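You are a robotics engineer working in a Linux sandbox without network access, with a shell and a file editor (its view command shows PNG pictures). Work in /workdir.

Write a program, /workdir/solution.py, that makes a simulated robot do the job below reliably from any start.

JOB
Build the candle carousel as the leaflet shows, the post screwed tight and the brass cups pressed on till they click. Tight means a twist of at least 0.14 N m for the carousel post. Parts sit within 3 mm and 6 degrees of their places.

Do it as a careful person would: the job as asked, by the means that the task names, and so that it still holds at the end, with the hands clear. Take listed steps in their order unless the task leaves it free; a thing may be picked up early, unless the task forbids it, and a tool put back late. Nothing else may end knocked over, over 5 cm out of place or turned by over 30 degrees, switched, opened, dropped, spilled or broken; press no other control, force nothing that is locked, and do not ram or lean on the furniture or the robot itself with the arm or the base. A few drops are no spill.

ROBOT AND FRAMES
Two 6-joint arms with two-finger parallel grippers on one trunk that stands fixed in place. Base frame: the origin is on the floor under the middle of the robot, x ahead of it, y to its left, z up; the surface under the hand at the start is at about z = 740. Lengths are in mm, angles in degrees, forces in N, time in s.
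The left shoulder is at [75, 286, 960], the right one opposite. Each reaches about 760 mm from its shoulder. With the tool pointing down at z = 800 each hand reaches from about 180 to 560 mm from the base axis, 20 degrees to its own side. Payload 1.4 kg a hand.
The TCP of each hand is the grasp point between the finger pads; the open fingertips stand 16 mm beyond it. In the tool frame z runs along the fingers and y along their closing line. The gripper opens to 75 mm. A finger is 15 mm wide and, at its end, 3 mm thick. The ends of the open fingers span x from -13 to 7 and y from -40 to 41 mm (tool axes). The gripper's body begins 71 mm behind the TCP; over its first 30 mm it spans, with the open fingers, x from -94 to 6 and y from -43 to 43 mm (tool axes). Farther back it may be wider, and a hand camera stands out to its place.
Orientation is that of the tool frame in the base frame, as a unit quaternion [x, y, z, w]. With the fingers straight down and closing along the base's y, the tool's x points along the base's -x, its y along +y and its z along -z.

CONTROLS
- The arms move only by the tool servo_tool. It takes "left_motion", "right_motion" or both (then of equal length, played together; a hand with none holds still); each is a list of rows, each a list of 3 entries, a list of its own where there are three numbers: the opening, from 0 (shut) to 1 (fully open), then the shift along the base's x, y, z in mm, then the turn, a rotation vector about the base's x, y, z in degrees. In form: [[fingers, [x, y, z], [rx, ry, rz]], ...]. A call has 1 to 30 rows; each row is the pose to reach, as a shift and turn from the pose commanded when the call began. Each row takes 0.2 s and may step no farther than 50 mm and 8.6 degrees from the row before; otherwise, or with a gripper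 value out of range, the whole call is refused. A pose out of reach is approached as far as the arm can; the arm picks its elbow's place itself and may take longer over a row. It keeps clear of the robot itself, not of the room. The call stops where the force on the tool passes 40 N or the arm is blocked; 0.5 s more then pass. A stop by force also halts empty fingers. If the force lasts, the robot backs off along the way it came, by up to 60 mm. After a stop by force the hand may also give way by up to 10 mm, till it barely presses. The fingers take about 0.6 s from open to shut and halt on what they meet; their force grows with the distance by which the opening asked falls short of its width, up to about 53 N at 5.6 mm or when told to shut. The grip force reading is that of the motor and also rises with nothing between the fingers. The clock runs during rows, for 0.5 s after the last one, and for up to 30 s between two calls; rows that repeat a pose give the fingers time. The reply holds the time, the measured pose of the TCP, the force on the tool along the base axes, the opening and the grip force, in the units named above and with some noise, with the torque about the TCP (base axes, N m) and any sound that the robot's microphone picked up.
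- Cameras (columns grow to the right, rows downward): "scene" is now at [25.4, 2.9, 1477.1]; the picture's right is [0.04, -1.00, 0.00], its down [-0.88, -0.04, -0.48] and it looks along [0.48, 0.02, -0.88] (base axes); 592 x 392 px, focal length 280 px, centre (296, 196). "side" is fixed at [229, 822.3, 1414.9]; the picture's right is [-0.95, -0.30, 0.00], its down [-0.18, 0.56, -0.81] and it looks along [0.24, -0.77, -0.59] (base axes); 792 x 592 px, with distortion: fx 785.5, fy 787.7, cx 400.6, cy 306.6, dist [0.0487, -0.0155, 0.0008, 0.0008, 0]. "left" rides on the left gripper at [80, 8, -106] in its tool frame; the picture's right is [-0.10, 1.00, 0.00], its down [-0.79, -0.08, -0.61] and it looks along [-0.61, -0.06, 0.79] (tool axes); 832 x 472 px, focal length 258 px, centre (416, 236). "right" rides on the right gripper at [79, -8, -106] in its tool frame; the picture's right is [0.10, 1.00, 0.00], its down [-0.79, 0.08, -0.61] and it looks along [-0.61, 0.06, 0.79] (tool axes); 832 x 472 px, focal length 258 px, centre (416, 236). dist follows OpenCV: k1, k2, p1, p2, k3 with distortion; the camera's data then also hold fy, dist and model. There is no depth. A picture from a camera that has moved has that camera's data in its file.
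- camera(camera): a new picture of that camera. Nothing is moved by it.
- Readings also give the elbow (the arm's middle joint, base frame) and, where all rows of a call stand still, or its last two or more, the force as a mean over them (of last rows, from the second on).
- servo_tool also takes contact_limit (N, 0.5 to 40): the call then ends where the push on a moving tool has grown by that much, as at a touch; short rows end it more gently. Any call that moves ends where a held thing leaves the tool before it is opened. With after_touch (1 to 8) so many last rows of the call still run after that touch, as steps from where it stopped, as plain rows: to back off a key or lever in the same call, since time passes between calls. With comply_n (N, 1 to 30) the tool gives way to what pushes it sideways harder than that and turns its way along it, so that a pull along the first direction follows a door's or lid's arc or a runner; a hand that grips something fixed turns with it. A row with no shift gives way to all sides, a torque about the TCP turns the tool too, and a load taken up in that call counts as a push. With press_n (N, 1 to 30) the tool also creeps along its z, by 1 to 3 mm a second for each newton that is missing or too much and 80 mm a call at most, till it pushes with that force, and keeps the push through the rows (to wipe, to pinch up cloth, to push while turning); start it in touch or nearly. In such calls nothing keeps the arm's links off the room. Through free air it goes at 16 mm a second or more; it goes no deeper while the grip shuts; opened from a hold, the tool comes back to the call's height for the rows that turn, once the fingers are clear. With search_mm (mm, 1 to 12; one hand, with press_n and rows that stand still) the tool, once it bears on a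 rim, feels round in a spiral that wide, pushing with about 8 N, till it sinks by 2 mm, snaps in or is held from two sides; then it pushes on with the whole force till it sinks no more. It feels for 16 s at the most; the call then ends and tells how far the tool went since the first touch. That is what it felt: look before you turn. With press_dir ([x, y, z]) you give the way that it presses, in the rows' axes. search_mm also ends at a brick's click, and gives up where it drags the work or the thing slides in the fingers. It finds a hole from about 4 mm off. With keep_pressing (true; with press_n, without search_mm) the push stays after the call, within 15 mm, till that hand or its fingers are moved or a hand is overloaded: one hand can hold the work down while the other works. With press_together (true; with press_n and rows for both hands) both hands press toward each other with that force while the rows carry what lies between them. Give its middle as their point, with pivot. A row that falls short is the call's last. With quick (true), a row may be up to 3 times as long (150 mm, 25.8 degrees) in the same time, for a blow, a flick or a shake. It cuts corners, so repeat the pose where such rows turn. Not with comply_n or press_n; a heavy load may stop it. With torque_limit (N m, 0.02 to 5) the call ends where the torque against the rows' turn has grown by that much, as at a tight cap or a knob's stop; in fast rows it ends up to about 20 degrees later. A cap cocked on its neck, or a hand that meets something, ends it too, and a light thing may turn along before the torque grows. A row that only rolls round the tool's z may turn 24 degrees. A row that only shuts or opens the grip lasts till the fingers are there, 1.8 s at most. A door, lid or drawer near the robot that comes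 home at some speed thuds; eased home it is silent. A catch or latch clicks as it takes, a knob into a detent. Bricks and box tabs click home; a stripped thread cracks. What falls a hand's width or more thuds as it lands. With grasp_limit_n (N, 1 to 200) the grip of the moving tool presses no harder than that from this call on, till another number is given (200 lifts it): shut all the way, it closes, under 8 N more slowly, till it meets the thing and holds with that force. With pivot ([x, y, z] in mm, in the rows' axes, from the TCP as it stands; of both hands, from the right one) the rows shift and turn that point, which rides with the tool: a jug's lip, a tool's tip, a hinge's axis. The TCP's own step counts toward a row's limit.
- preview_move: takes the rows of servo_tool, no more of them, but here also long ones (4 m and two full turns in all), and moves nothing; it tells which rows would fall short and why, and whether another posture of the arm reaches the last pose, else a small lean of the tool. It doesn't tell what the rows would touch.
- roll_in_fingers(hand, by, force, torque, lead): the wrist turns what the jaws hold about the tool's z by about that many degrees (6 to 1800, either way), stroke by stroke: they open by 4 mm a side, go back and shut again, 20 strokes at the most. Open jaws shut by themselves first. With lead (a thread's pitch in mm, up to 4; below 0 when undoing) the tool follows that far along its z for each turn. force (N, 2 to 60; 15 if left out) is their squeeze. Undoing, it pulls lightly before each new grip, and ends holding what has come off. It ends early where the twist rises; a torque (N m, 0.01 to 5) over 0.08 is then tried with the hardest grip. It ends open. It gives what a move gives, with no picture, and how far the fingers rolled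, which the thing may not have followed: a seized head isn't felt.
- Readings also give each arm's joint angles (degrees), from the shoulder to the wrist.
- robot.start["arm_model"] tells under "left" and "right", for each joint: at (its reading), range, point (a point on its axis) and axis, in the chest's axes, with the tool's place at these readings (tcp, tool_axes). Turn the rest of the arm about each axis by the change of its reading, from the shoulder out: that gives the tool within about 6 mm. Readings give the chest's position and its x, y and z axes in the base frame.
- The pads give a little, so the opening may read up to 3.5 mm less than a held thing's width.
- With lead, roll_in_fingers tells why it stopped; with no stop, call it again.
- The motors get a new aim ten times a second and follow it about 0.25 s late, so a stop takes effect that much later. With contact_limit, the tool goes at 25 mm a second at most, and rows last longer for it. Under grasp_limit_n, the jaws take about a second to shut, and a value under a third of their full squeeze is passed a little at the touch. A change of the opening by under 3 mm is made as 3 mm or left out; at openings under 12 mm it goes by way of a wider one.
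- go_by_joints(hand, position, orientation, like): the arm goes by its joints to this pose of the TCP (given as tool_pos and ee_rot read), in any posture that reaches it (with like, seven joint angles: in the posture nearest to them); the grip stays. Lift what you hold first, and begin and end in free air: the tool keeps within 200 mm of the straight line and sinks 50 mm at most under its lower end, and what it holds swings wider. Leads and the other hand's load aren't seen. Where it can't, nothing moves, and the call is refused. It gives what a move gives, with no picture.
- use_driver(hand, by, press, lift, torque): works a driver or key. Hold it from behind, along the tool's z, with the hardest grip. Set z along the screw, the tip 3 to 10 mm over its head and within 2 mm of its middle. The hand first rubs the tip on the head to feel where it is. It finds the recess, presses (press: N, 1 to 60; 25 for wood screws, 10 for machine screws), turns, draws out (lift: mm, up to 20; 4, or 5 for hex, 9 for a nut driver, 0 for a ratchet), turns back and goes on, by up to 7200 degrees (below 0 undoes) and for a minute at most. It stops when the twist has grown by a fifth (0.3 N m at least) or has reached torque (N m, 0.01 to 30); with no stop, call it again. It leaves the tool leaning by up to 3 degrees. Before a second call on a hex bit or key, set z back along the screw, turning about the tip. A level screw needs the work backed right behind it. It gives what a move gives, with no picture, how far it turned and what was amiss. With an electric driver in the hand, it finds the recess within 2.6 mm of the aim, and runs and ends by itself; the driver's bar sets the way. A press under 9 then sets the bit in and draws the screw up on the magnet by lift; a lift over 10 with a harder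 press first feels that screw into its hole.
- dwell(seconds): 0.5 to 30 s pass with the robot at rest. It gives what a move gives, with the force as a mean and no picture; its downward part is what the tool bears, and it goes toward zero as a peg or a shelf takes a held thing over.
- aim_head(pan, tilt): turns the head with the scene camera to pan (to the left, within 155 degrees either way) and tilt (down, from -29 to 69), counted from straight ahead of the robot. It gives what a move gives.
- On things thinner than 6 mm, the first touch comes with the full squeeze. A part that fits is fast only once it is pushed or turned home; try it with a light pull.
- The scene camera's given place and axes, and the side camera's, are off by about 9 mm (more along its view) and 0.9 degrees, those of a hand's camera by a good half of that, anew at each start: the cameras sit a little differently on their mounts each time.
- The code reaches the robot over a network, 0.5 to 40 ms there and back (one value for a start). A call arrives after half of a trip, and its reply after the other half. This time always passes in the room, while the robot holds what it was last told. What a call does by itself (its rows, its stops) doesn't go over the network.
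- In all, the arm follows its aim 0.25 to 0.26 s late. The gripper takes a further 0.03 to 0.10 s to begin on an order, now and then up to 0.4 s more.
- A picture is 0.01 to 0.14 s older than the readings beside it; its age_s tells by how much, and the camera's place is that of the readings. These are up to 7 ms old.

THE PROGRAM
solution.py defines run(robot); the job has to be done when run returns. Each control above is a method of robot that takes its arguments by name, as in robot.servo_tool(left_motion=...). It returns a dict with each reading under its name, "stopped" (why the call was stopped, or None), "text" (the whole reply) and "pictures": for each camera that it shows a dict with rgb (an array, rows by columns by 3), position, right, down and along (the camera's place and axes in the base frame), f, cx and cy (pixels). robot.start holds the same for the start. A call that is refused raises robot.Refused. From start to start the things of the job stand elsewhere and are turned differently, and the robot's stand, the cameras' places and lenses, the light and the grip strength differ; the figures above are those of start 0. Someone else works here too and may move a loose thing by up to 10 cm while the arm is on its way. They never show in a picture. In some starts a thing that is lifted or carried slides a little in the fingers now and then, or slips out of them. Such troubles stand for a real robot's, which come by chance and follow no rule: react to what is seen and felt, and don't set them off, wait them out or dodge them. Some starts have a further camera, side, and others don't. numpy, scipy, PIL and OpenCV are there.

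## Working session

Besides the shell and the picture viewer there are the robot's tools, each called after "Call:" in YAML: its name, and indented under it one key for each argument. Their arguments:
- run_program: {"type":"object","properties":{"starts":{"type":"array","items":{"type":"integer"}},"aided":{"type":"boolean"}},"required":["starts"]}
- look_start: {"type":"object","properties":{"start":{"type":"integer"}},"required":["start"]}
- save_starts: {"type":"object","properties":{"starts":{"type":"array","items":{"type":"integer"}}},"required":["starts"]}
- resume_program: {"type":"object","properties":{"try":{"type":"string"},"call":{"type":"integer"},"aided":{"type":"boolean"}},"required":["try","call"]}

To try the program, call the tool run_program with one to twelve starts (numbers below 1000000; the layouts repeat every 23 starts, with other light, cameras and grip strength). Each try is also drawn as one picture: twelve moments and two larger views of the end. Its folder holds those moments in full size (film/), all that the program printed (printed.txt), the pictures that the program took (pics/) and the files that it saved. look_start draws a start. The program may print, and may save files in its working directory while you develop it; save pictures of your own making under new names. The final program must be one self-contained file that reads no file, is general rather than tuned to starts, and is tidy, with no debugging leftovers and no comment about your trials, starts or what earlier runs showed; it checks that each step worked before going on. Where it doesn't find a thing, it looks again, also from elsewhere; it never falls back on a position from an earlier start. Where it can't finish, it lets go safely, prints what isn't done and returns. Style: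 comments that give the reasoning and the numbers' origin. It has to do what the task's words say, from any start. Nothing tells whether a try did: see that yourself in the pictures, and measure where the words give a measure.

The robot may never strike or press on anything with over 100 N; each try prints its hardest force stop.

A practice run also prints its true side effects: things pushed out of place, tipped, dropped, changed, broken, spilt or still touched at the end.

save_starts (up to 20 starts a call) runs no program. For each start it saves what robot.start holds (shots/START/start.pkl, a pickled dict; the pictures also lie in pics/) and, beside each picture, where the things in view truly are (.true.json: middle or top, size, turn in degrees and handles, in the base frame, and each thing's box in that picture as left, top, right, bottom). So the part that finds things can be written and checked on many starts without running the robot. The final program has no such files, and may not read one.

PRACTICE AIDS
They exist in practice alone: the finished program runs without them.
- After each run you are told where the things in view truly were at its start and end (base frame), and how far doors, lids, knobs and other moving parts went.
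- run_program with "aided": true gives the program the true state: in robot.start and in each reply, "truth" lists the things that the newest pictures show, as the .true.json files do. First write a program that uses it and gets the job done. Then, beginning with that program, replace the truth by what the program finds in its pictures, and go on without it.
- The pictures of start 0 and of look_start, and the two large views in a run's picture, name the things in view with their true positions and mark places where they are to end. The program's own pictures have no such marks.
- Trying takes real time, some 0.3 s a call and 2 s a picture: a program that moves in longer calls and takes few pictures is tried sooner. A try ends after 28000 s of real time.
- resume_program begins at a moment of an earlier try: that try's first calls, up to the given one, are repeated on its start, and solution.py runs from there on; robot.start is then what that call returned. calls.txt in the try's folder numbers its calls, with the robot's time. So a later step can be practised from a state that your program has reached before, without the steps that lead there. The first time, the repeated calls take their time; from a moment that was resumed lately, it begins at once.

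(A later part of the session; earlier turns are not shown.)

```bash
cd /workdir && cat src/h_plan.py
```

```text
# ---------------------------------------------------------------------------------------------
# Planning: which hand takes which part how, and where it is set down on the way if need be
# ---------------------------------------------------------------------------------------------

PAD = np.array([0.5, 0, 11.5])  # the middle of the pads' ends, 4.5 mm short of the tips
HARDEST_CLICK = 28  # N; the cups snap on at 13 N or more
SPINS = np.array([turn(a * Z) for a in range(0, 360, 12)])


class Grasp:
    """`pose` is the tool in the part's frame, `width` what lies between the pads.

    `awkward` is what it costs to put the part into its seat this way. A `loose` grasp only
    serves to bring it nearer, and the part may turn in it. One that comes at a `skew` to the
    part's faces turns it by `squaring` (in the tool frame) as the fingers shut.
    """

    def __init__(self, at, orientation, pitch, width, slack, cost, awkward=0.0, loose=False,
                 skew=0.0):
        square, self.pose = (shift(at) @ orientation @ tool_pose(np.zeros(3), yaw, pitch)
                             @ shift(-PAD) for yaw in (skew - wrap(skew, 90), skew))
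        self.squaring = inv(square) @ self.pose
        self.width, self.opening, self.cost, self.loose = width, width + 2 * slack, cost, loose
        # Beyond a pitch of 20 the camera sees a seat too flatly to tell how far away it is, and
        # below -10 the part hides it.
        self.awkward = awkward + max(pitch - 20, -10 - pitch, 0) / 5


def round_grasps(height, width, steepest=45, awkward=0.0):
    """Across the axis. Pitches beyond `steepest` only serve to turn a fallen part over."""
    pitches = [-45, -30, -15, 0, 10, 20, 30, 38, 45, 55, 63, 75, 90, 105, 125, 135, 150, 170, 195,
               215, -55, -38]
    return [Grasp(height * Z, np.eye(4), pitch, width, 7,
                  min(abs(pitch - 15) / 40, 1) + (abs(pitch) > steepest), awkward)
            for pitch in pitches]


def rolled_grasps(height, width, rolls):
    """For a round part that stands very far or very near: the higher up it is held and the more
    the hand is rolled, the farther the hand can lean before it meets the table."""
    return [Grasp(height * Z, turn(roll * X), pitch, width, 7, 3 + abs(roll) / 24, np.inf, True)
            for roll in rolls for pitch in (45, 50, -30)]


def lying_grasps(height, width, skews):
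    """For a fallen part that lies far away or hemmed in: from above, askew to its axis."""
    return [Grasp(height * Z, turn(end * Y), pitch, width, 6 + abs(wrap(skew, 90)) / 6,
                  7 + abs(wrap(skew, 90)) / 16, np.inf, True, skew)
            for end in (-90, 90) for pitch in (-25, 0, 22, 42) for skew in skews]


def vane_grasps():
    """Grasps from the sides of the vane's length, each facing either way at several pitches.

    The first ones hold the bar by its sides with the camera over the tenon, and only they put
    it in. A far vane is only reached by a leaning hand, which has to take it as it can.
    """
    square = [(0, 0, (11, 0, 8.5), 10), (0, 180, (16, 0, 8.5), 10)] + [
        (side, yaw, at, width) for side, at, width in
        ((90, (20, -2, 6), 12), (180, (21, 0, 3.5), 10), (270, (20, 2, 6), 12)) for yaw in (0, 180)]
    grasps = [Grasp(at, turn(side * X) @ turn(yaw * Z), pitch, width, 5,
                    (side > 90) + abs(pitch - 10) / 50, np.inf if side else yaw / 20)
              for side, yaw, at, width in square for pitch in (-35, -20, 0, 15, 26, 38)]
    loose = [(side, yaw, 0, (22, 0, 8), 11, (-20, 0, 15, 26))  # upright in the rack
             for side in (-13, 13) for yaw in (0, 180)]
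    loose += [(side, yaw, skew, at, width, (-20, 0, 15, 26, 38, 44))  # as it lies, in three ways
              for sides, at, width in (((61, 71, 83, 95, 105), (22, -2, 6), 12),
                                       ((10, 22, 33, 58), (24, -1, 8), 13),
                                       ((170, 192, 212), (24, 0, 4), 11))
              for side in sides for yaw in (0, 180) for skew in (-32, -16, 0, 16, 32)]
    loose += [(81, yaw, 0, (0, -5, z), 9, (15, 26, 32, 38))  # on its side, by the tenon's ends
              for yaw, z in ((90, -8.8), (-90, -12))]
    loose += [(side, yaw, 0, (0, 0, -8.8), 9, (0,))  # the same upside down, to roll it over
              for side in (143, 149, 155, 161, 190) for yaw in (90, -90)]
    return grasps + [Grasp(at, turn(side * X) @ turn(yaw * Z), pitch, width, 5 + abs(skew) / 4,
                           3 + abs(pitch - 10) / 50 + abs(skew) / 16 + abs(wrap(side, 90)) / 20
                           + (yaw % 180 > 0),
                           np.inf, True, skew)
                     for side, yaw, skew, at, width, pitches in loose for pitch in pitches]


# Trees are held by their widest tier, and by the top one to stand a fallen one up; the post by its
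# neck. A candle is best held low: with a longer lever it turns in the fingers when its foot rubs
# on the cup.
GRASPS = {"post": round_grasps(90, 19.5) + lying_grasps(60, 17.5, (-30, 0, 30)),
          "tree": round_grasps(14, 28.5) + rolled_grasps(28, 23.4, (-12, 0, 12))
          + [Grasp(38 * Z, np.eye(4), pitch, 16, 8, 2, np.inf) for pitch in (-58, -54, 63, 67)]
          + lying_grasps(14, 28.5, (-25, 0, 25)) + lying_grasps(29, 23.4, (-25, 0, 25)),
          "cup": round_grasps(10, 24) + rolled_grasps(17, 24, (-24, -12, 12, 24))
          + lying_grasps(12, 24, (-90, -68, -22, 0, 22, 68, 90)),
          "candle": round_grasps(27, 14, 60) + round_grasps(45, 14, 60, 2.5)
          + lying_grasps(33, 14, (-44, -22, 0, 22, 44)),
          "hub": round_grasps(18, 56) + rolled_grasps(20, 56, (-12, 12))
          + lying_grasps(18, 56, (0,)),
          "vane": vane_grasps()}


def way_out(tools):
    """The steepest way up on which open fingers stay beside what they have let go."""
    closing = tools[..., :3, 1]
    return unit(Z - closing * closing[..., 2:])


def lifted(tools, distance):
    tools = tools.copy()
    tools[..., :3, 3] += distance * way_out(tools)
    return tools


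def stance_costs(arm, tools, grasp, room, push=0):
    """How cramped each tool pose is, by the joints' stops and by things nearby; inf if too much."""
    cost = np.full(len(tools), np.inf)
    postures, slack = arm.solve(tools)
    above, slack_above = arm.solve(lifted(tools, 35))
    slack = np.minimum(slack, slack_above + 2)
    k = np.flatnonzero(slack > 3)
    if len(k):
        # Fingertips have to come close to what is under them, but to nothing beside them. The
        # lower one of a rolled hand may brush the table as it opens, and so may a loose grasp.
        free = room.clearance(arm, np.array([postures[k], above[k]]), grasp.opening,
                              tips_rise=11).min(0)
        under = room.around(tools[k], finger_balls(grasp.opening),
                            5 * np.abs(tools[k, 2:3, 1]) + 5 * grasp.loose)
        cramped = 4 * ramp(free, 16, 3) ** 2 + 5 * ramp(free, 7, 3) + 5 * (under < 0.8)
        strained = 1.5 * ramp(slack[k], 14, 3) ** 2 + np.abs(postures[k, 5]) / 400
        if push:  # pushing takes an aim far beyond the hand, which must not be in the robot
            aims = postures[k] + arm.spring(-push * Z, tools[k, None, :3, 3], postures[k])
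            balls = hand_balls(grasp.width)
            spare = (from_platform(ride(forward(arm.side, aims), balls)) - balls[:, 3]).min(-1)
            strained += 12 * ramp(spare, 5, -15)
        cost[k] = np.where((free > 3) & (under > -2.2), cramped + strained, np.inf)
    return cost


def stances(ways, kind, poses, room, push=0):
    """For each pose of a part and each way (arm, grasp): the best stance's cost and tool pose."""
    spins = SPINS if kind.round else SPINS[:1]
    poses, costs, best = np.reshape(poses, (-1, 1, 4, 4)) @ spins, [], []
    for arm, grasp in ways:
        tools = poses @ grasp.pose
        cost = np.full(tools.shape[:2], np.inf)
        # The closing line's slope: a rolling part is taken squarely, a loose grasp nearly so.
        slope = 0.45 if grasp.loose else 0.12 if kind.round else 1
        downward = (tools[..., 2, 2] < -0.2) & (np.abs(tools[..., 2, 1]) < slope)
        if downward.any():
            cost[downward] = stance_costs(arm, tools[downward], grasp, room, push)
        costs.append(cost.min(1) + grasp.cost / 2)
        best.append(tools[np.arange(len(poses)), cost.argmin(1)])
    return np.stack(costs, axis=1), np.stack(best, axis=1)


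def resting_places(part, room, bare):
    """Poses on free spots of the table in which the part can be let go.

    Returns them, the risk of each, and for each the index of the pose in which it comes to rest.
    """
    kind = part.kind
    spots = box(range(220, 600, 20), range(-400, 401, 20), [TABLE + 20])
    cells = tuple(np.int32((spots[:, :2] - CORNER) / CELL).T)
    free = np.minimum(room.from_things(spots, 99), CELL * ndimage.distance_transform_edt(bare)[cells])
    # Roomy spots that both arms reach are best; they are taken well apart.
    merit = np.where(free > 28, np.minimum(free, 80) - norm(spots[:, :2] - [340, 0]) / 10, -np.inf)
    places = [apply(part.pose, kind.shape.middle)[:2]]
    while len(places) < (14 if kind.round else 24) and np.isfinite(merit.max()):
        places.append(spots[merit.argmax(), :2])
        merit[norm(spots[:, :2] - places[-1]) < 45] = -np.inf
    # Each entry: which way is up, at what height, the risk, and the entry that it settles into.
    if kind.round:
        releases = [(Z, 0, 0, 0)]
        if tilt(part.pose) > 20:
            releases += [(kind.rests[1][0], 0, 1, 1), (leaning(kind.rocks), 0, 0.5, 0)]
        if tilt(part.pose) > 135:
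            releases.append((leaning(90 + kind.rocks), 0, 1.5, 1))
    else:
        releases = [(BLADE_FLAT, 0, 0, 0), (TIPS_FLAT, 0, 0.3, 0), (ON_SIDE, 0, 0, 2)]
        if part.pose[2, 2] > 0.95:
            releases.append((NEARLY_UPRIGHT, 0, 2, 0))
        elif part.pose[2, 1] > 0.1:
            releases += [(TIPS_ON_SIDE, 0, 1, 2), (UPSIDE_DOWN, 0, 0, 4)]
    poses, risks, settles, firsts = [], [], [], []
    for up, height, risk, into in releases:
        firsts.append(len(poses))
        own = [kind.resting(up, yaw, place, height) for place in places
               for yaw in ([0] if up is Z else range(0, 360, 20))]
        poses, risks = poses + own, risks + [risk] * len(own)
        alike = len(own) // len(places) if releases[into][0] is Z else 1
        settles += [firsts[into] + k // alike for k in range(len(own))]
    poses, settles = np.array(poses), np.array(settles)
    points = ride(poses, kind.shape.core)
    free = np.minimum(room.from_things(points, 30), norm(points[..., :2] - room.base[:2]) - 100)
    free = free.min(1) - 3
    cells = np.clip(np.int32((points[..., :2] - CORNER) / CELL), 0, np.subtract(GRID, 1))
    good = (free > 8) & bare[cells[..., 0], cells[..., 1]].all(1)
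    good &= good[settles]
    return poses[good], (risks + ramp(free, 20, 8))[good], (np.cumsum(good) - 1)[settles[good]]


def worth_trying(ways, part, room, loose_too):
    """Indices of ways to plan with: of the many loose grasps only the easiest few."""
    firm = [k for k, (_, grasp) in enumerate(ways) if not grasp.loose]
    if not loose_too:
        return firm
    ease = stances(ways, part.kind, [part.pose], room)[0][0] + part.failures
    return firm + [k for k in ease.argsort() if ways[k][1].loose and np.isfinite(ease[k])][:40]


class Leg:
    """One carry: an arm takes the part with `grasp` at tool pose `take` and lets go at `put`."""

    EFFORT = 2.0  # a further carry is worth this much in stance costs

    def __init__(self, bench, part, seats, via_table=False, direct=True):
        """The first carry of the cheapest chain from the part's pose to any of the seats; without
        seats, a carry to some other place."""
        kind, held, ways = part.kind, part in bench.held(), bench.ways(part.kind.name)
        room, later = bench.room(part), bench.room(part, rotor=not kind.round)
        tried = [part.choice] * held + worth_trying(ways, part, room, via_table and not held)
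        ways, failures = [ways[k] for k in tried], part.failures[tried]
        places, risks, settles = [], 0, []
        if via_table:
            places, risks, settles = resting_places(part, later, bench.bare)
        poses = [part.pose, *(seat.pose for seat in seats), *places]
        first_place = 1 + len(seats)

        def everywhere(ways, failures):
            costs, tools = map(np.concatenate, zip(
                stances(ways, kind, poses[:1], room),
                stances(ways, kind, poses[1:first_place], room, HARDEST_CLICK * (kind.shape is CUP)),
                stances(ways, kind, places, later)))
            costs[:first_place] += failures
            costs[1:first_place] += [grasp.awkward for _, grasp in ways]
            return costs, tools

        costs, tools = everywhere(ways, failures)
        if bench.built("vane"):  # the rotor may turn, so reaching under it is a risk
            costs[0] += 6 * np.isinf(stances(ways, kind, poses[:1], later)[0][0])
        to_go = np.r_[np.inf, np.zeros(len(seats)), np.full(len(places), np.inf)]
        for _ in range(3 * via_table):
            onward = costs[first_place:] + (costs + to_go[:, None]).min(0) + self.EFFORT
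            to_go[first_place:] = onward.min(1)[settles] + risks
        to_go[1:first_place] = 0 if direct else np.inf
        if via_table and not seats:
            to_go[1:] = risks + 20 * (norm(places[:, :2, 3] - part.pose[:2, 3]) < 80)
        best = 0 if held else (costs[0] + (costs + to_go[:, None]).min(0)).argmin()
        self.part, self.choice, (self.arm, self.grasp) = part, tried[best], ways[best]
        costs, tools = costs[:, best], tools[:, best]
        if held:
            # It goes on as it now lies in the fingers; any place is better than none.
            actual = copy.copy(self.grasp)
            actual.pose, actual.loose = inv(part.held), kind.round and actual.loose
            new_costs, new_tools = (v[:, 0] for v in everywhere([(self.arm, actual)], failures[0]))
            tools = np.where(np.isfinite(new_costs)[:, None, None], new_tools, tools)
            costs = np.r_[0, np.minimum(new_costs, costs + 60)[1:]]
            to_go[first_place:] = np.minimum(to_go[first_place:], 50)
        goal = (costs + to_go).argmin()
        self.cost = costs[0] + costs[goal] + to_go[goal] + self.EFFORT
        self.take, self.put, self.goal = tools[0], tools[goal], poses[goal]
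        self.seat = seats[goal - 1] if 0 < goal < first_place else None
        self.rest = places[settles[goal - first_place]] if goal >= first_place else self.goal


def raised(arm, posture, height, slant=(0, 0)):
    """Postures that take the TCP up to a height: in a line as far as the arm reaches, then on
    by turning the shoulder."""
    pose = arm.tool(posture)
    steps = [shift([*np.multiply(slant, min(dz, 100)), dz]) @ pose
             for dz in np.arange(0, max(height - pose[2, 3], 0) + 10, 10)]
    postures, slack = arm.solve(np.array(steps))
    postures = np.vstack([posture, postures[1:][np.minimum.accumulate(slack[1:]) > 2]])
    while arm.tool(postures[-1])[2, 3] < height - 5 and postures[-1, 1] > -40:
        postures = np.vstack([postures, np.minimum(postures[-1] + [0, -2, 0, 2, 0, 0], HIGHEST - 2)])
    return postures


def best_slant(arm, posture, room, load):
    """How far to go aside for each mm up, so that the hand comes out from among things."""
    def tightest(slant):
        free = room.clearance(arm, raised(arm, posture, 980, slant), arm.opening, load)
        return (free - np.minimum(free[0] + np.arange(len(free)) - 2.5, 12)).min()

    if tightest((0, 0)) > 0:
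        return 0, 0
    return max((polar(steep, angle) for steep in (0, 0.2, 0.45, 0.9) for angle in range(0, 360, 30)),
               key=lambda slant: min(tightest(slant), 1) - norm(slant))


def route(arm, goal, room, load=None, over=95):
    """A way through the joints to a posture: up, across and down, no higher than it has to be.

    Far moves keep `over` mm above the table: 95 clears any loose part, wherever it has been put.
    """
    start = arm.posture
    hang = 16 if load is None else max(16, arm.pose[2, 3] - apply(arm.pose, load)[:, 2].min())
    far = norm(gap(arm.tool(goal), arm.pose)[:3]) > 40 or np.abs(goal - start).max() > 15
    lowest = TABLE + over + hang if far else 0
    heights = [lowest, *range(int(max(lowest, 850)) + 25, 1100, 25)]
    detours = [np.zeros(6)] + [np.array([swerve, -20 * pull, 25 * pull, -5 * pull, 0, 0])
                               for pull in (1, 0, 2) for swerve in (0, -20, 20) if pull or swerve]
    ends = room.clearance(arm, np.array([start, goal]), arm.opening, load).min()
    out, back = (best_slant(arm, posture, room, load) for posture in (start, goal))
    best = (-np.inf, None)
    for detour, height in itertools.product(detours, heights):
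        up, down = raised(arm, start, height, out), raised(arm, goal, height, back)[::-1]
        via = np.clip((up[-1] + down[0]) / 2 + detour, LOWEST + 2, HIGHEST - 2)
        across = densify(np.array([up[-1], via, down[0]]), 1.0)
        path = densify(np.vstack([up, across, down]), 1.0)
        if arm.tool(across)[:, 2, 3].min() < lowest - 15:
            continue
        free = room.clearance(arm, path, arm.opening, load).min()
        if free > min(ends - 2.5, 15) and room.clearance(
                arm, across, arm.opening, load).min() > (15 if far else ends - 2.5):
            return path
        best = max(best, (free, path), key=lambda option: option[0])
    if best[0] < min(ends - 3, 5):
        raise Trouble(f"no clear way for the {arm.name} arm")
    return best[1]
```

```bash
cd /workdir && cat src/i_bench.py src/j_handle.py
```

```text
# ---------------------------------------------------------------------------------------------
# Looking over the table and moving about it
# ---------------------------------------------------------------------------------------------

# TCP, yaw and pitch from which the left camera sees its half of the table and the middle, each
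# place from several sides. The right arm mirrors them.
TABLE_VIEWS = [((260, 380, 965), 0, -8), ((260, 170, 965), 0, -8), ((290, 20, 945), -70, 0),
               ((470, 100, 940), -25, 10), ((500, 330, 940), 0, 10), ((430, 400, 940), -80, 0),
               ((380, 100, 940), 55, 0)]
PARKED = ((230, 430, 980), 25, 5)


def view_posture(arm, view):
    position, yaw, pitch = view
    pose = tool_pose(np.multiply(position, [1, arm.side, 1]), yaw * arm.side, pitch)
    return bent(inverse(arm.side, pose)[0])


def views_of(arm, point, count, height=935):
    """Postures, as unlike each other as can be, in which the camera sees a point well."""
    poses = []
    for yaw, pitch, roll, across, up in itertools.product(
            range(-120, 121, 20), (0, 15, 30), (-25, 0, 25), (-0.6, 0, 0.6), (0.25, 0.5)):
        pose = tool_pose([0, 0, height], yaw, pitch, roll)
        eye = pose @ arm.mount
        ray = unit(eye[:3, :3] @ [across, -up, 1])
        pose[:2, 3] = point[:2] - (eye[:3, 3] + ray * (TABLE + 20 - eye[2, 3]) / ray[2])[:2]
        if ray[2] < -0.6 and 270 < pose[0, 3] < 560 and pose[1, 3] * arm.side > -150:
            poses.append(pose)
    postures, slack = inverse(arm.side, np.reshape(poses, (-1, 4, 4)))
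    postures, weight = postures[slack > 8], np.array([1, 1, 1, 1, 1, 0.4])
    if len(postures) <= count:
        return list(postures)
    chosen = [np.abs((postures - postures.mean(0)) * weight).sum(1).argmax()]
    while len(chosen) < count:
        chosen.append(norm((postures[:, None] - postures[chosen]) * weight).min(1).argmax())
    return sorted(postures[chosen], key=lambda posture: -posture[5])


def cover(shot, shape, poses):
    """For each pose, how well a shape covers its colour in a picture, from -1 to 1."""
    def share(points):
        uv = shot.project(ride(poses, points))
        seen = sample(shot.hidden, uv) == 0
        return (shot.colour(shape.colour, uv) * seen).sum(1) / (seen.sum(1) + 1)

    return share(shape.core) - share(shape.halo)


def best_overlap(shot, shape, poses):
    return poses[cover(shot, shape, poses).argmax()]


def hang(arm, part):
    """How far the fingers, or the part in them, reach below the TCP."""
    lowest = apply(arm.pose @ part.held, part.shape.corners)[:, 2].min() if part else np.inf
    return max(16, arm.pose[2, 3] - lowest)


ROTOR = ("hub", "vane")


class Bench:
    """The two arms, and what is known of the table."""

    def __init__(self, robot):
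        self.arms = [Arm(robot, name) for name in ("left", "right")]
        self.base = shift([0, 0, TABLE])
        self.clutter, self.bare = np.zeros((0, 3)), None
        self.parts = []
        self.fallen = set()  # the kinds of which a part may have fallen
        self.busy = list(self.arms)  # those that are not parked

    def built(self, name=None):
        return [p for p in self.parts if p.seat and name in (None, p.kind.name)]

    def loose(self, name):
        return [p for p in self.parts if not p.seat and p.kind.name == name]

    def held(self):
        return [arm.load for arm in self.arms if arm.load]

    def free_seats(self, name):
        bearer, homes = FITS[name][:2]
        taken = [(part.seat.bearer, part.seat.number) for part in self.built(name)]
        return [Seat(self, name, b, k) for b in (self.built(bearer) if bearer else [None])
                for k in range(len(homes)) if (b, k) not in taken]

    def ways(self, name):
        return list(itertools.product(self.arms, GRASPS[name]))

    def room(self, *without, rotor=False):
        without += tuple(self.held())
        return Room(self.clutter, self.base, [p for p in self.parts if p not in without], rotor)

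    def on(self, bearer):
        return bearer.pose if bearer else self.base

    def set_base(self, pose):
        self.base = pose
        for part in sorted(self.built(), key=lambda part: list(KINDS).index(part.kind.name)):
            part.pose = self.on(part.seat.bearer) @ part.home

    def park(self, arm):
        if arm in self.busy:
            self.go(arm, view_posture(arm, PARKED), over=170)
            self.busy.remove(arm)
            arm.rest(always=True)

    def go(self, arm, posture, over=95):
        load = arm.load and apply(arm.load.held, arm.load.shape.skin[:150])
        stopped = arm.follow(route(arm, posture, self.room(), load, over))
        if stopped:
            raise Trouble(f"the {arm.name} arm was stopped on its way: {stopped}")
        arm.rest()

    def travel(self, arm, posture, over=95):
        """Only one arm at a time is over the table, so they never meet."""
        for other in self.arms:
            if other is not arm:
                self.park(other)
        if arm not in self.busy:
            self.busy.append(arm)
        self.go(arm, posture, over)

    def pictures(self, arm, postures):
        shots = []
        for posture in postures:
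            lowest = TABLE + (229 if self.built("hub") else 170) + hang(arm, arm.load)
            self.travel(arm, raised(arm, posture, lowest)[-1], over=170)
            shots.append(arm.look())
            if arm.load:
                shots[-1].hidden[shots[-1].mask(arm.load.shape, arm.pose @ arm.load.held, 12) > 0] = 1
        return shots

    def overview(self, arm, round_):
        """One hand's pictures of the table, each round from somewhat different places."""
        aside = np.array([*polar(min(15 * round_, 45), 137 * round_), 0])
        return self.pictures(arm, [view_posture(arm, (position + aside, yaw, pitch))
                                   for position, yaw, pitch in TABLE_VIEWS])

    def first_look(self, round_):
        """Calibrates both arms and surveys the table."""
        shots = []
        for arm in self.arms:
            arm.errors, arm.mounts = Arm.TYPICAL, []
            own = self.overview(arm, round_)
            find_mount(arm, own)
            shots += [arm.place(shot) for shot in own]
            shots += self.pictures(arm, views_of(arm, spot_base(shots)[:3, 3], 5 + round_ % 3))
        self.base = calibrate(self.arms, shots)
        self.survey(shots, round_)

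    def overviews(self, round_):
        return [shot for arm in sorted(self.arms, key=lambda arm: arm not in self.busy)
                for shot in self.overview(arm, round_)]

    def look_again(self, round_):
        shots = self.overviews(round_)
        self.find_base(shots)
        self.survey(shots, round_)

    def survey(self, shots, round_):
        """Takes stock; if a part is missing, once more with pictures from elsewhere added."""
        self.take_stock(shots)
        if len(self.parts) < sum(kind.count for kind in KINDS.values()):
            self.take_stock(shots + self.overviews(round_ + 4))

    def group(self, bearer=None):
        """The base, or a part on it, with all that it bears; the rotor turns by itself.

        Of a vane only the bar counts, since the play of its slot moves the blade by millimetres.
        """
        others = [(VANE.sunk(13, 27) if part.shape is VANE else part.showing,
                   inv(self.on(bearer)) @ part.pose) for part in self.built()
                  if (part.seat.bearer is bearer if bearer else part.kind.name not in ROTOR)]
        if bearer:
            return Group(SLOTTED_HUB if bearer.shape is HUB else bearer.shape, others)
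        taken = [cup.seat.number for cup in self.built("cup")]
        return Group(BASE, others + [(PIN, shift([*pin, 20])) for k, pin in enumerate(PINS)
                                     if k not in taken])

    def find_base(self, shots):
        """Finds the base with all that is built on it, wherever it has been put."""
        spot = spot_base(shots)
        middle = spot[:3, 3] + 20 * Z
        shots = sorted((s for s in shots if s.sees(s.project([middle]))[0]),
                       key=lambda s: norm(s.eye[:3, 3] - middle))[:5]
        group = self.group()
        spot = Fit(shots, RIM, spot, [20, 20, 0.5, 0.1, 0.1, 0.1], (16, 11, 7, 5, 3)).pose
        turns = np.arange(-180, 180, 2)
        poses = np.array([spot @ turn((heading(self.base[:, 0]) + a) * Z) for a in turns])
        # Of turns that look alike, the least is taken.
        merit = sum(cover(shot, shape, poses @ at) for shot in shots for shape, at in group.others)
        fit = Fit(shots, group, poses[(merit - np.abs(turns) / 180 * len(shots) / 2).argmax()],
                  [5, 5, 0.5, 0.1, 0.1, 4])
        if fit.share < 0.35:
            raise Trouble("the base is not in sight")
        self.set_base(fit.pose)
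        for hub in self.built("hub"):
            group = self.group(hub)
            poses = np.array([hub.pose @ turn(a * Z) for a in turns])
            merit = sum(cover(shot, shape, poses @ at) for shot in shots for shape, at in group.others)
            start = poses[(merit - np.abs(turns) / 180 * len(shots) / 2).argmax()]
            start = start if group.others else best_turn(shots, SLOTTED_HUB, start, 60)
            pose = Fit(shots, group, start, [1, 1, 1, 1, 1, 4]).pose
            hub.home = inv(hub.seat.bearer.pose) @ pose
            self.set_base(self.base)

    def take_stock(self, shots):
        """Finds all loose parts and everything that is in the way."""
        survey = Survey(shots)
        for part in self.built():
            # Empty seats score under -0.3; a part in the rotor's shade may score as low as -0.1.
            bearer, least = part.seat.bearer, 0 if part.kind.name in ROTOR else -0.45
            if bearer and not bearer.seat or survey.presence(part.shape, part.pose) < least:
                print(f"a {part.kind.name} has left its seat")
                part.seat = None
                self.fallen.add(part.kind.name)
        old, self.parts = self.parts, self.built() + self.held()
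        for name, kind in KINDS.items():
            missing = kind.count - sum(part.kind is kind for part in self.parts)
            found = survey.find(kind, self.base, [part.pose for part in self.built(name)],
                                [seat.pose for seat in self.free_seats(name)],
                                name in self.fallen) if missing else []
            for pose in found[:missing]:
                self.parts.append(Part(kind, pose))
                for other in old:
                    if other.kind is kind and overlap(kind, pose, other.pose):
                        self.parts[-1].failures = other.failures
        self.clutter, self.bare = map_clutter(shots, [(BASE, self.base)] + [
            (p.shape, p.pose) for p in self.parts if p not in self.held()])


# ---------------------------------------------------------------------------------------------
# Taking and putting
# ---------------------------------------------------------------------------------------------

def spun_like(kind, pose, other):
    """A round part's pose, turned about its own axis to match another."""
    return pose @ turn(heading((inv(pose) @ other)[:, 0]) * Z) if kind.round else pose


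class Hands(Bench):
    def hover(self, arm, tool, wanted):
        """The posture that far out from a tool pose, or as far as the arm has reach and room."""
        tools = np.array([lifted(tool, d) for d in np.arange(0, wanted + 1, 5.0)])
        postures, slack = arm.solve(tools)
        free = self.room().around(tools, hand_balls(arm.opening))
        good = (slack > 1) & (free > min(free[0], 8) - 3)
        return postures[max(np.argmin(np.r_[good, False]) - 1, 0)]

    def in_front(self, shot, part):
        """Where other parts hide a part in a picture."""
        def depths(other):
            return apply(inv(shot.eye) @ other.pose, other.shape.corners)[:, 2]

        return sum((shot.mask(other.shape, other.pose, 3) for other in self.parts
                    if depths(other).max() > 20 and depths(other).mean() < depths(part).mean() - 15),
                   np.zeros_like(shot.hidden))

    def sight(self, shot, part, wide):
        """Updates a loose part's pose from a close picture; a `wide` search also finds it if it
        has been nudged or has tipped over."""
        kind, covered = part.kind, [self.in_front(shot, part)]

        def fit_from(start, spread, reaches):
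            lean = 0.3 if kind.round and abs(start[2, 2]) > 0.98 else 4
            return Fit([shot], part.showing, start, [spread, spread, 1.5, lean, lean, spread + 1],
                       reaches, covered=covered)

        fit = fit_from(part.pose, 3, (6, 4, 3, 2))
        if fit.count < 25:
            return  # it is hidden from here, so what was seen before has to do
        if fit.share < (0.9 if wide else 0.6):
            about = apply(part.pose, part.shape.middle)
            tipped = [kind.resting(up, heading(part.pose[:, 0]), about[:2])
                      for up, _ in kind.rests[:min(kind.usual, 2)]
                      if wide and angle_between(up, part.pose[2, :3]) > 20]
            nudges = np.array([twist([x, y, 0, 0, 0, yaw], about) for x in range(-15, 16, 3)
                               for y in range(-15, 16, 3) for yaw in range(-16, 17, 4)])
            for pose, margin in zip([part.pose, *tipped], (0, 0.1, 0.1)):
                other = fit_from(best_overlap(shot, part.shape, nudges @ pose), 6, (8, 5, 3, 2, 2))
                fit = other if other.share > fit.share + margin else fit
        if fit.share < 0.45:
            self.fallen |= {kind.name} if kind.round else set()
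            raise Trouble(f"a {kind.name} is not where it was")
        part.pose = right_way_round(kind, [shot], fit.pose)

    def take(self, leg):
        """Picks a part up; returns False if it lies so differently that a new plan is needed."""
        arm, part, grasp = leg.arm, leg.part, leg.grasp
        before, tool = part.pose, inv(part.pose) @ leg.take

        def as_planned(wide):
            self.sight(arm.look(), part, wide)
            part.pose = spun_like(part.kind, part.pose, before)
            change = norm(gap(part.pose @ tool, leg.take).reshape(2, 3))
            return (change < (15 if wide else 25)).all() and arm.solve(part.pose @ tool)[1] > -2

        def check_free(goal, within):
            if norm(gap(goal, arm.pose)[:3]) > within:
                raise Trouble(f"something keeps the fingers from a {part.kind.name}")

        arm.opening = grasp.opening
        self.travel(arm, bent(self.hover(arm, leg.take, 75)))
        if not as_planned(True):
            return False
        arm.follow([self.hover(arm, part.pose @ tool, 60)])
        arm.move(lifted(part.pose @ tool, 14), contact_limit=20)
        if not as_planned(False):
            self.back_out(arm)
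            return False
        arm.settle(lifted(part.pose @ tool, 14), (1.5, 1.5, 4))
        check_free(lifted(part.pose @ tool, 14), 9)
        if not arm.lean(gap(part.pose @ tool, arm.pose)[:3], rows=5, contact_limit=20):
            arm.settle(part.pose @ tool, (1.2, 1.2, 1.5))
        check_free(part.pose @ tool, 6)
        # The pads centre the part and square it; only what lies along them stays as it was.
        offset = gap(inv(arm.pose) @ part.pose, inv(tool), apply(tool, PAD))
        part.held = twist(offset * [1, 0, 1, 0, 1, 0], PAD) @ grasp.squaring @ inv(tool)
        part.gripped = part.hung = part.held
        arm.grip(0, 15 if grasp.loose else 30)
        if abs(arm.width - grasp.width) > 4 + 2 * grasp.loose or arm.width < 1:
            raise Trouble(f"the fingers closed to {arm.width:.1f} mm on a {part.kind.name}")
        arm.load, arm.load_width, part.choice = part, arm.width, leg.choice
        arm.move(shift(30 * Z) @ arm.pose)
        return True

    def feel_held(self, shot, part, sunk=-1, loose=False):
        """Updates how the part lies in the fingers, in which it may have slid.

        One picture hardly tells how far away it is. So each fit starts anew from how it was
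        gripped, and errors along the line of sight don't add up. Once its foot is out of sight,
        the fit starts from how it hung before that.
        """
        prior, shape = shot.tool @ (part.hung if sunk > 0 else part.gripped), part.shape.sunk(sunk)
        fit = Fit([shot], shape, prior, [0.8, 0.5, 0.8, 0.7, 2, 0.7], (5, 3, 2, 2),
                  shot.tool @ part.held, shot.tool)
        if fit.share < 0.7:
            slips = [twist([x, 0, z, 0, pitch, 0], PAD) for x in range(-6, 7, 2)
                     for z in range(-4, 11, 2) for pitch in range(-24, 25, 4)]
            if loose:
                slips += [turn([roll, pitch, yaw], PAD) for roll in range(-30, 31, 6)
                          for pitch in range(-24, 25, 4) for yaw in range(-16, 17, 4)]
            slid = best_overlap(shot, shape, shot.tool @ np.array(slips) @ part.held)
            spread = [3, 2, 4, 12, 8, 8] if loose else [3, 0.5, 4, 1, 6, 1]
            other = max((Fit([shot], shape, prior, spread, start=start, axes=shot.tool)
                         for start in (slid, fit.pose)), key=lambda fit: fit.share)
            if other.share > fit.share + 0.12:
                fit, part.gripped = other, inv(shot.tool) @ other.pose
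        part.held = inv(shot.tool) @ fit.pose
        if sunk <= 0:
            part.hung = part.held

    def find_seat(self, shot, bearer, wide):
        """Updates the base and the part that bears a seat."""
        load = shot.arm.load
        held = (shot.mask(load.shape, shot.tool @ load.held, 1) if load
                else np.zeros(shot.hidden.shape, np.uint8))
        rotor = sum(shot.mask(p.shape, p.pose, 2) for p in self.built("hub") + self.built("vane"))
        fit = Fit([shot], self.group(), self.base, [2, 2, 2, 0.3, 0.3, 1], (4, 3, 2),
                  covered=[held + rotor])
        if wide or fit.share < 0.62:
            fit = max(fit, Fit([shot], self.group(), self.base, [5, 5, 3, 0.5, 0.5, 3],
                               (16, 11, 7, 4, 3, 2), covered=[held + rotor]),
                      key=lambda fit: fit.share)
        if fit.share < 0.4:
            raise Trouble("the base is not where it was")
        self.set_base(fit.pose)
        if bearer:
            # The hub spins on its spindle, and rocks on it by about 3 degrees.
            spins = bearer.shape is HUB
            spread = [2, 2, 1.5, 2, 2, 5] if spins else [0.7, 0.7, 0.5, 0.5, 0.5, 0.1]
            prior = spun_like(bearer.kind, bearer.seat.pose, bearer.pose)
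            fits = [Fit([shot], self.group(bearer), start, spread, (5, 3, 2), covered=[held])
                    for start in [prior] + spins * [best_turn([shot], SLOTTED_HUB, prior, 60)]]
            fit = max(fits, key=lambda fit: fit.share)
            if fit.share < 0.35:
                raise Trouble(f"the {bearer.kind.name} is not where it was")
            bearer.home = inv(self.on(bearer.seat.bearer)) @ fit.pose
            self.set_base(self.base)

    def target(self, leg, height):
        """The tool pose in which the held part is that far above its goal."""
        part = leg.part
        goal = leg.seat.pose if leg.seat else leg.goal
        return shift(height * Z) @ spun_like(part.kind, goal, leg.put @ part.held) @ inv(part.held)

    def miss(self, leg):
        """How far the held part is from its home."""
        return (leg.arm.pose @ leg.part.held - leg.seat.pose)[:3, 3]

    def observe(self, leg, wide=False):
        """A new picture of part and seat; returns how far the part is from its home."""
        shot = leg.arm.look()
        sunk = leg.seat.hides - (shot.tool @ leg.part.held - leg.seat.pose)[2, 3]
        self.feel_held(shot, leg.part, sunk + 1 if sunk > 2 and leg.seat.hides > 0 else -1)
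        self.find_seat(shot, leg.seat.bearer, wide)
        return self.miss(leg)

    def let_go(self, leg):
        arm = leg.arm
        arm.grip(min(leg.grasp.width + 10, 75))
        self.back_out(arm)

    def back_out(self, arm, distance=40):
        arm.move(arm.tool(self.hover(arm, arm.pose, distance)), 0.3)
        arm.rest()

    def set_down(self, leg):
        arm, part = leg.arm, leg.part
        self.travel(arm, self.hover(arm, self.target(leg, 0), 35))
        self.feel_held(arm.look(), part)
        arm.move(self.target(leg, 10))
        lead = arm.lead
        arm.lean(gap(self.target(leg, -7), arm.pose)[2] * Z, rows=6)
        arm.relax(lead)
        part.pose = shift((arm.pose @ part.held - leg.goal)[:3, 3] * [1, 1, 0]) @ leg.rest
        self.let_go(leg)

    def slide_in(self, leg, miss, aside):
        """Lowers the part onto its seat and nudges it till it is in; returns whether it is.

        Friction makes a move miss by about a mm, which is more than the chamfers forgive. So
        the part may land on the rim, and is then slid towards the hole, barely pushing. The hub
        would spin away under a sliding vane, so that is lifted and put down anew instead.
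        """
        arm, seat = leg.arm, leg.seat
        lag = gap(arm.aim, arm.reading)[:3]
        deepest_lag = lag[2] - 7
        way, down = np.r_[aside - miss[:2], 0], (miss[2] - seat.depth + 2.5) * Z
        arm.lean(way - down / 3, way - down)
        pushed_at = np.inf
        for step in range(8):
            miss = self.miss(leg)
            if step % 3 == 2 or miss[2] < seat.inside or seat.spins:
                miss = self.observe(leg)
            if miss[2] < seat.inside:
                return True
            if miss[2] > seat.depth + 1:  # still in the air, held up by the joints' friction
                lag[2] = np.clip(gap(arm.aim, arm.reading)[2], deepest_lag, lag[2])
            push = gap(arm.aim, arm.reading)[:3] - lag
            way = np.r_[aside - miss[:2] + polar(0.8 * (step > 2), 137 * step), 0]
            if miss[2] < min(seat.depth - 3.2, pushed_at - 0.7):
                pushed_at = miss[2]
                arm.lean(-5 * Z - push * [0.5, 0.5, 1])
                continue
            pushed_at = np.inf
            if miss[2] > seat.depth + 1 and lag[2] > deepest_lag and norm(way) < 1.5:
                arm.lean(0.6 * way - 3 * Z)
            elif seat.spins:
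                arm.lean(12 * Z + 0.6 * way, 0.6 * way - np.clip(2.5 + push[2], -2, 3) * Z)
            else:
                # It takes a lead of 1.5 mm to break the friction of the joints and the rim.
                ahead = max(push @ unit(way), 0) * (step > 0) + norm(way) / 2 + 1.5
                arm.lean(min(ahead, 8) * unit(way) - 2 * Z - push)
        return self.miss(leg)[2] < seat.inside and self.observe(leg)[2] < seat.inside

    def insert(self, leg):
        """Brings the held part home in its seat, and stops pushing.

        What the pictures leave open lies along the line of sight. If the part comes to rest on
        the rim, the height that it seems to have there tells by how much they are off.
        """
        arm, seat = leg.arm, leg.seat
        self.travel(arm, bent(self.hover(arm, self.target(leg, 0), seat.depth + 35)))
        self.observe(leg, True)
        farther = seat.bias
        for spread in np.copysign(1.3, seat.bias) * np.array([0, 0, 1, -1, 2, -2]):
            arm.move(self.target(leg, seat.depth + 8), 0.3)
            miss = self.observe(leg)
            lead, snaps = arm.lead, arm.snaps
            sight = (seat.pose - arm.pose @ arm.mount)[:3, 3]
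            sight /= norm(sight[:2])
            aside = (farther + spread) * sight[:2]
            home = self.slide_in(leg, miss, aside) and self.press(leg, lead, snaps)
            above = self.miss(leg)[2] - seat.depth
            arm.relax(lead)
            # A cup may snap on as late as this, and lifting it then would lift the base.
            if home or leg.part.shape is CUP and arm.snaps > snaps:
                return
            if 0.7 < above < 3.5:
                farther = max(above / sight[2], -3)
            arm.lean((seat.depth + 20 - self.miss(leg)[2]) * Z, rows=5)
            self.observe(leg, True)
        raise Trouble(f"a {leg.part.kind.name} does not go into its seat")

    def press(self, leg, lead, snaps):
        """Pushes a part home; a cup straight down, harder and harder till it snaps."""
        arm = leg.arm
        if leg.part.kind.name != "cup":
            for _ in range(3):
                left = self.miss(leg)[2]
                if left < 2 or arm.lean(-min(left + 1, 6) * Z):
                    break
            return self.miss(leg)[2] < 3.5
        arm.grip(0)
        floating, foot = arm.posture + lead, (arm.pose @ leg.part.held)[:3, 3]
        for newtons in range(12, 45, 4):
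            stopped = arm.follow([floating + arm.spring(-newtons * Z, foot, arm.posture)], 0.3)
            if stopped == "out of reach" and arm.snaps == snaps:
                stopped = arm.lean(-6 * Z)
            if stopped or arm.snaps > snaps:
                break
        return arm.snaps > snaps
```

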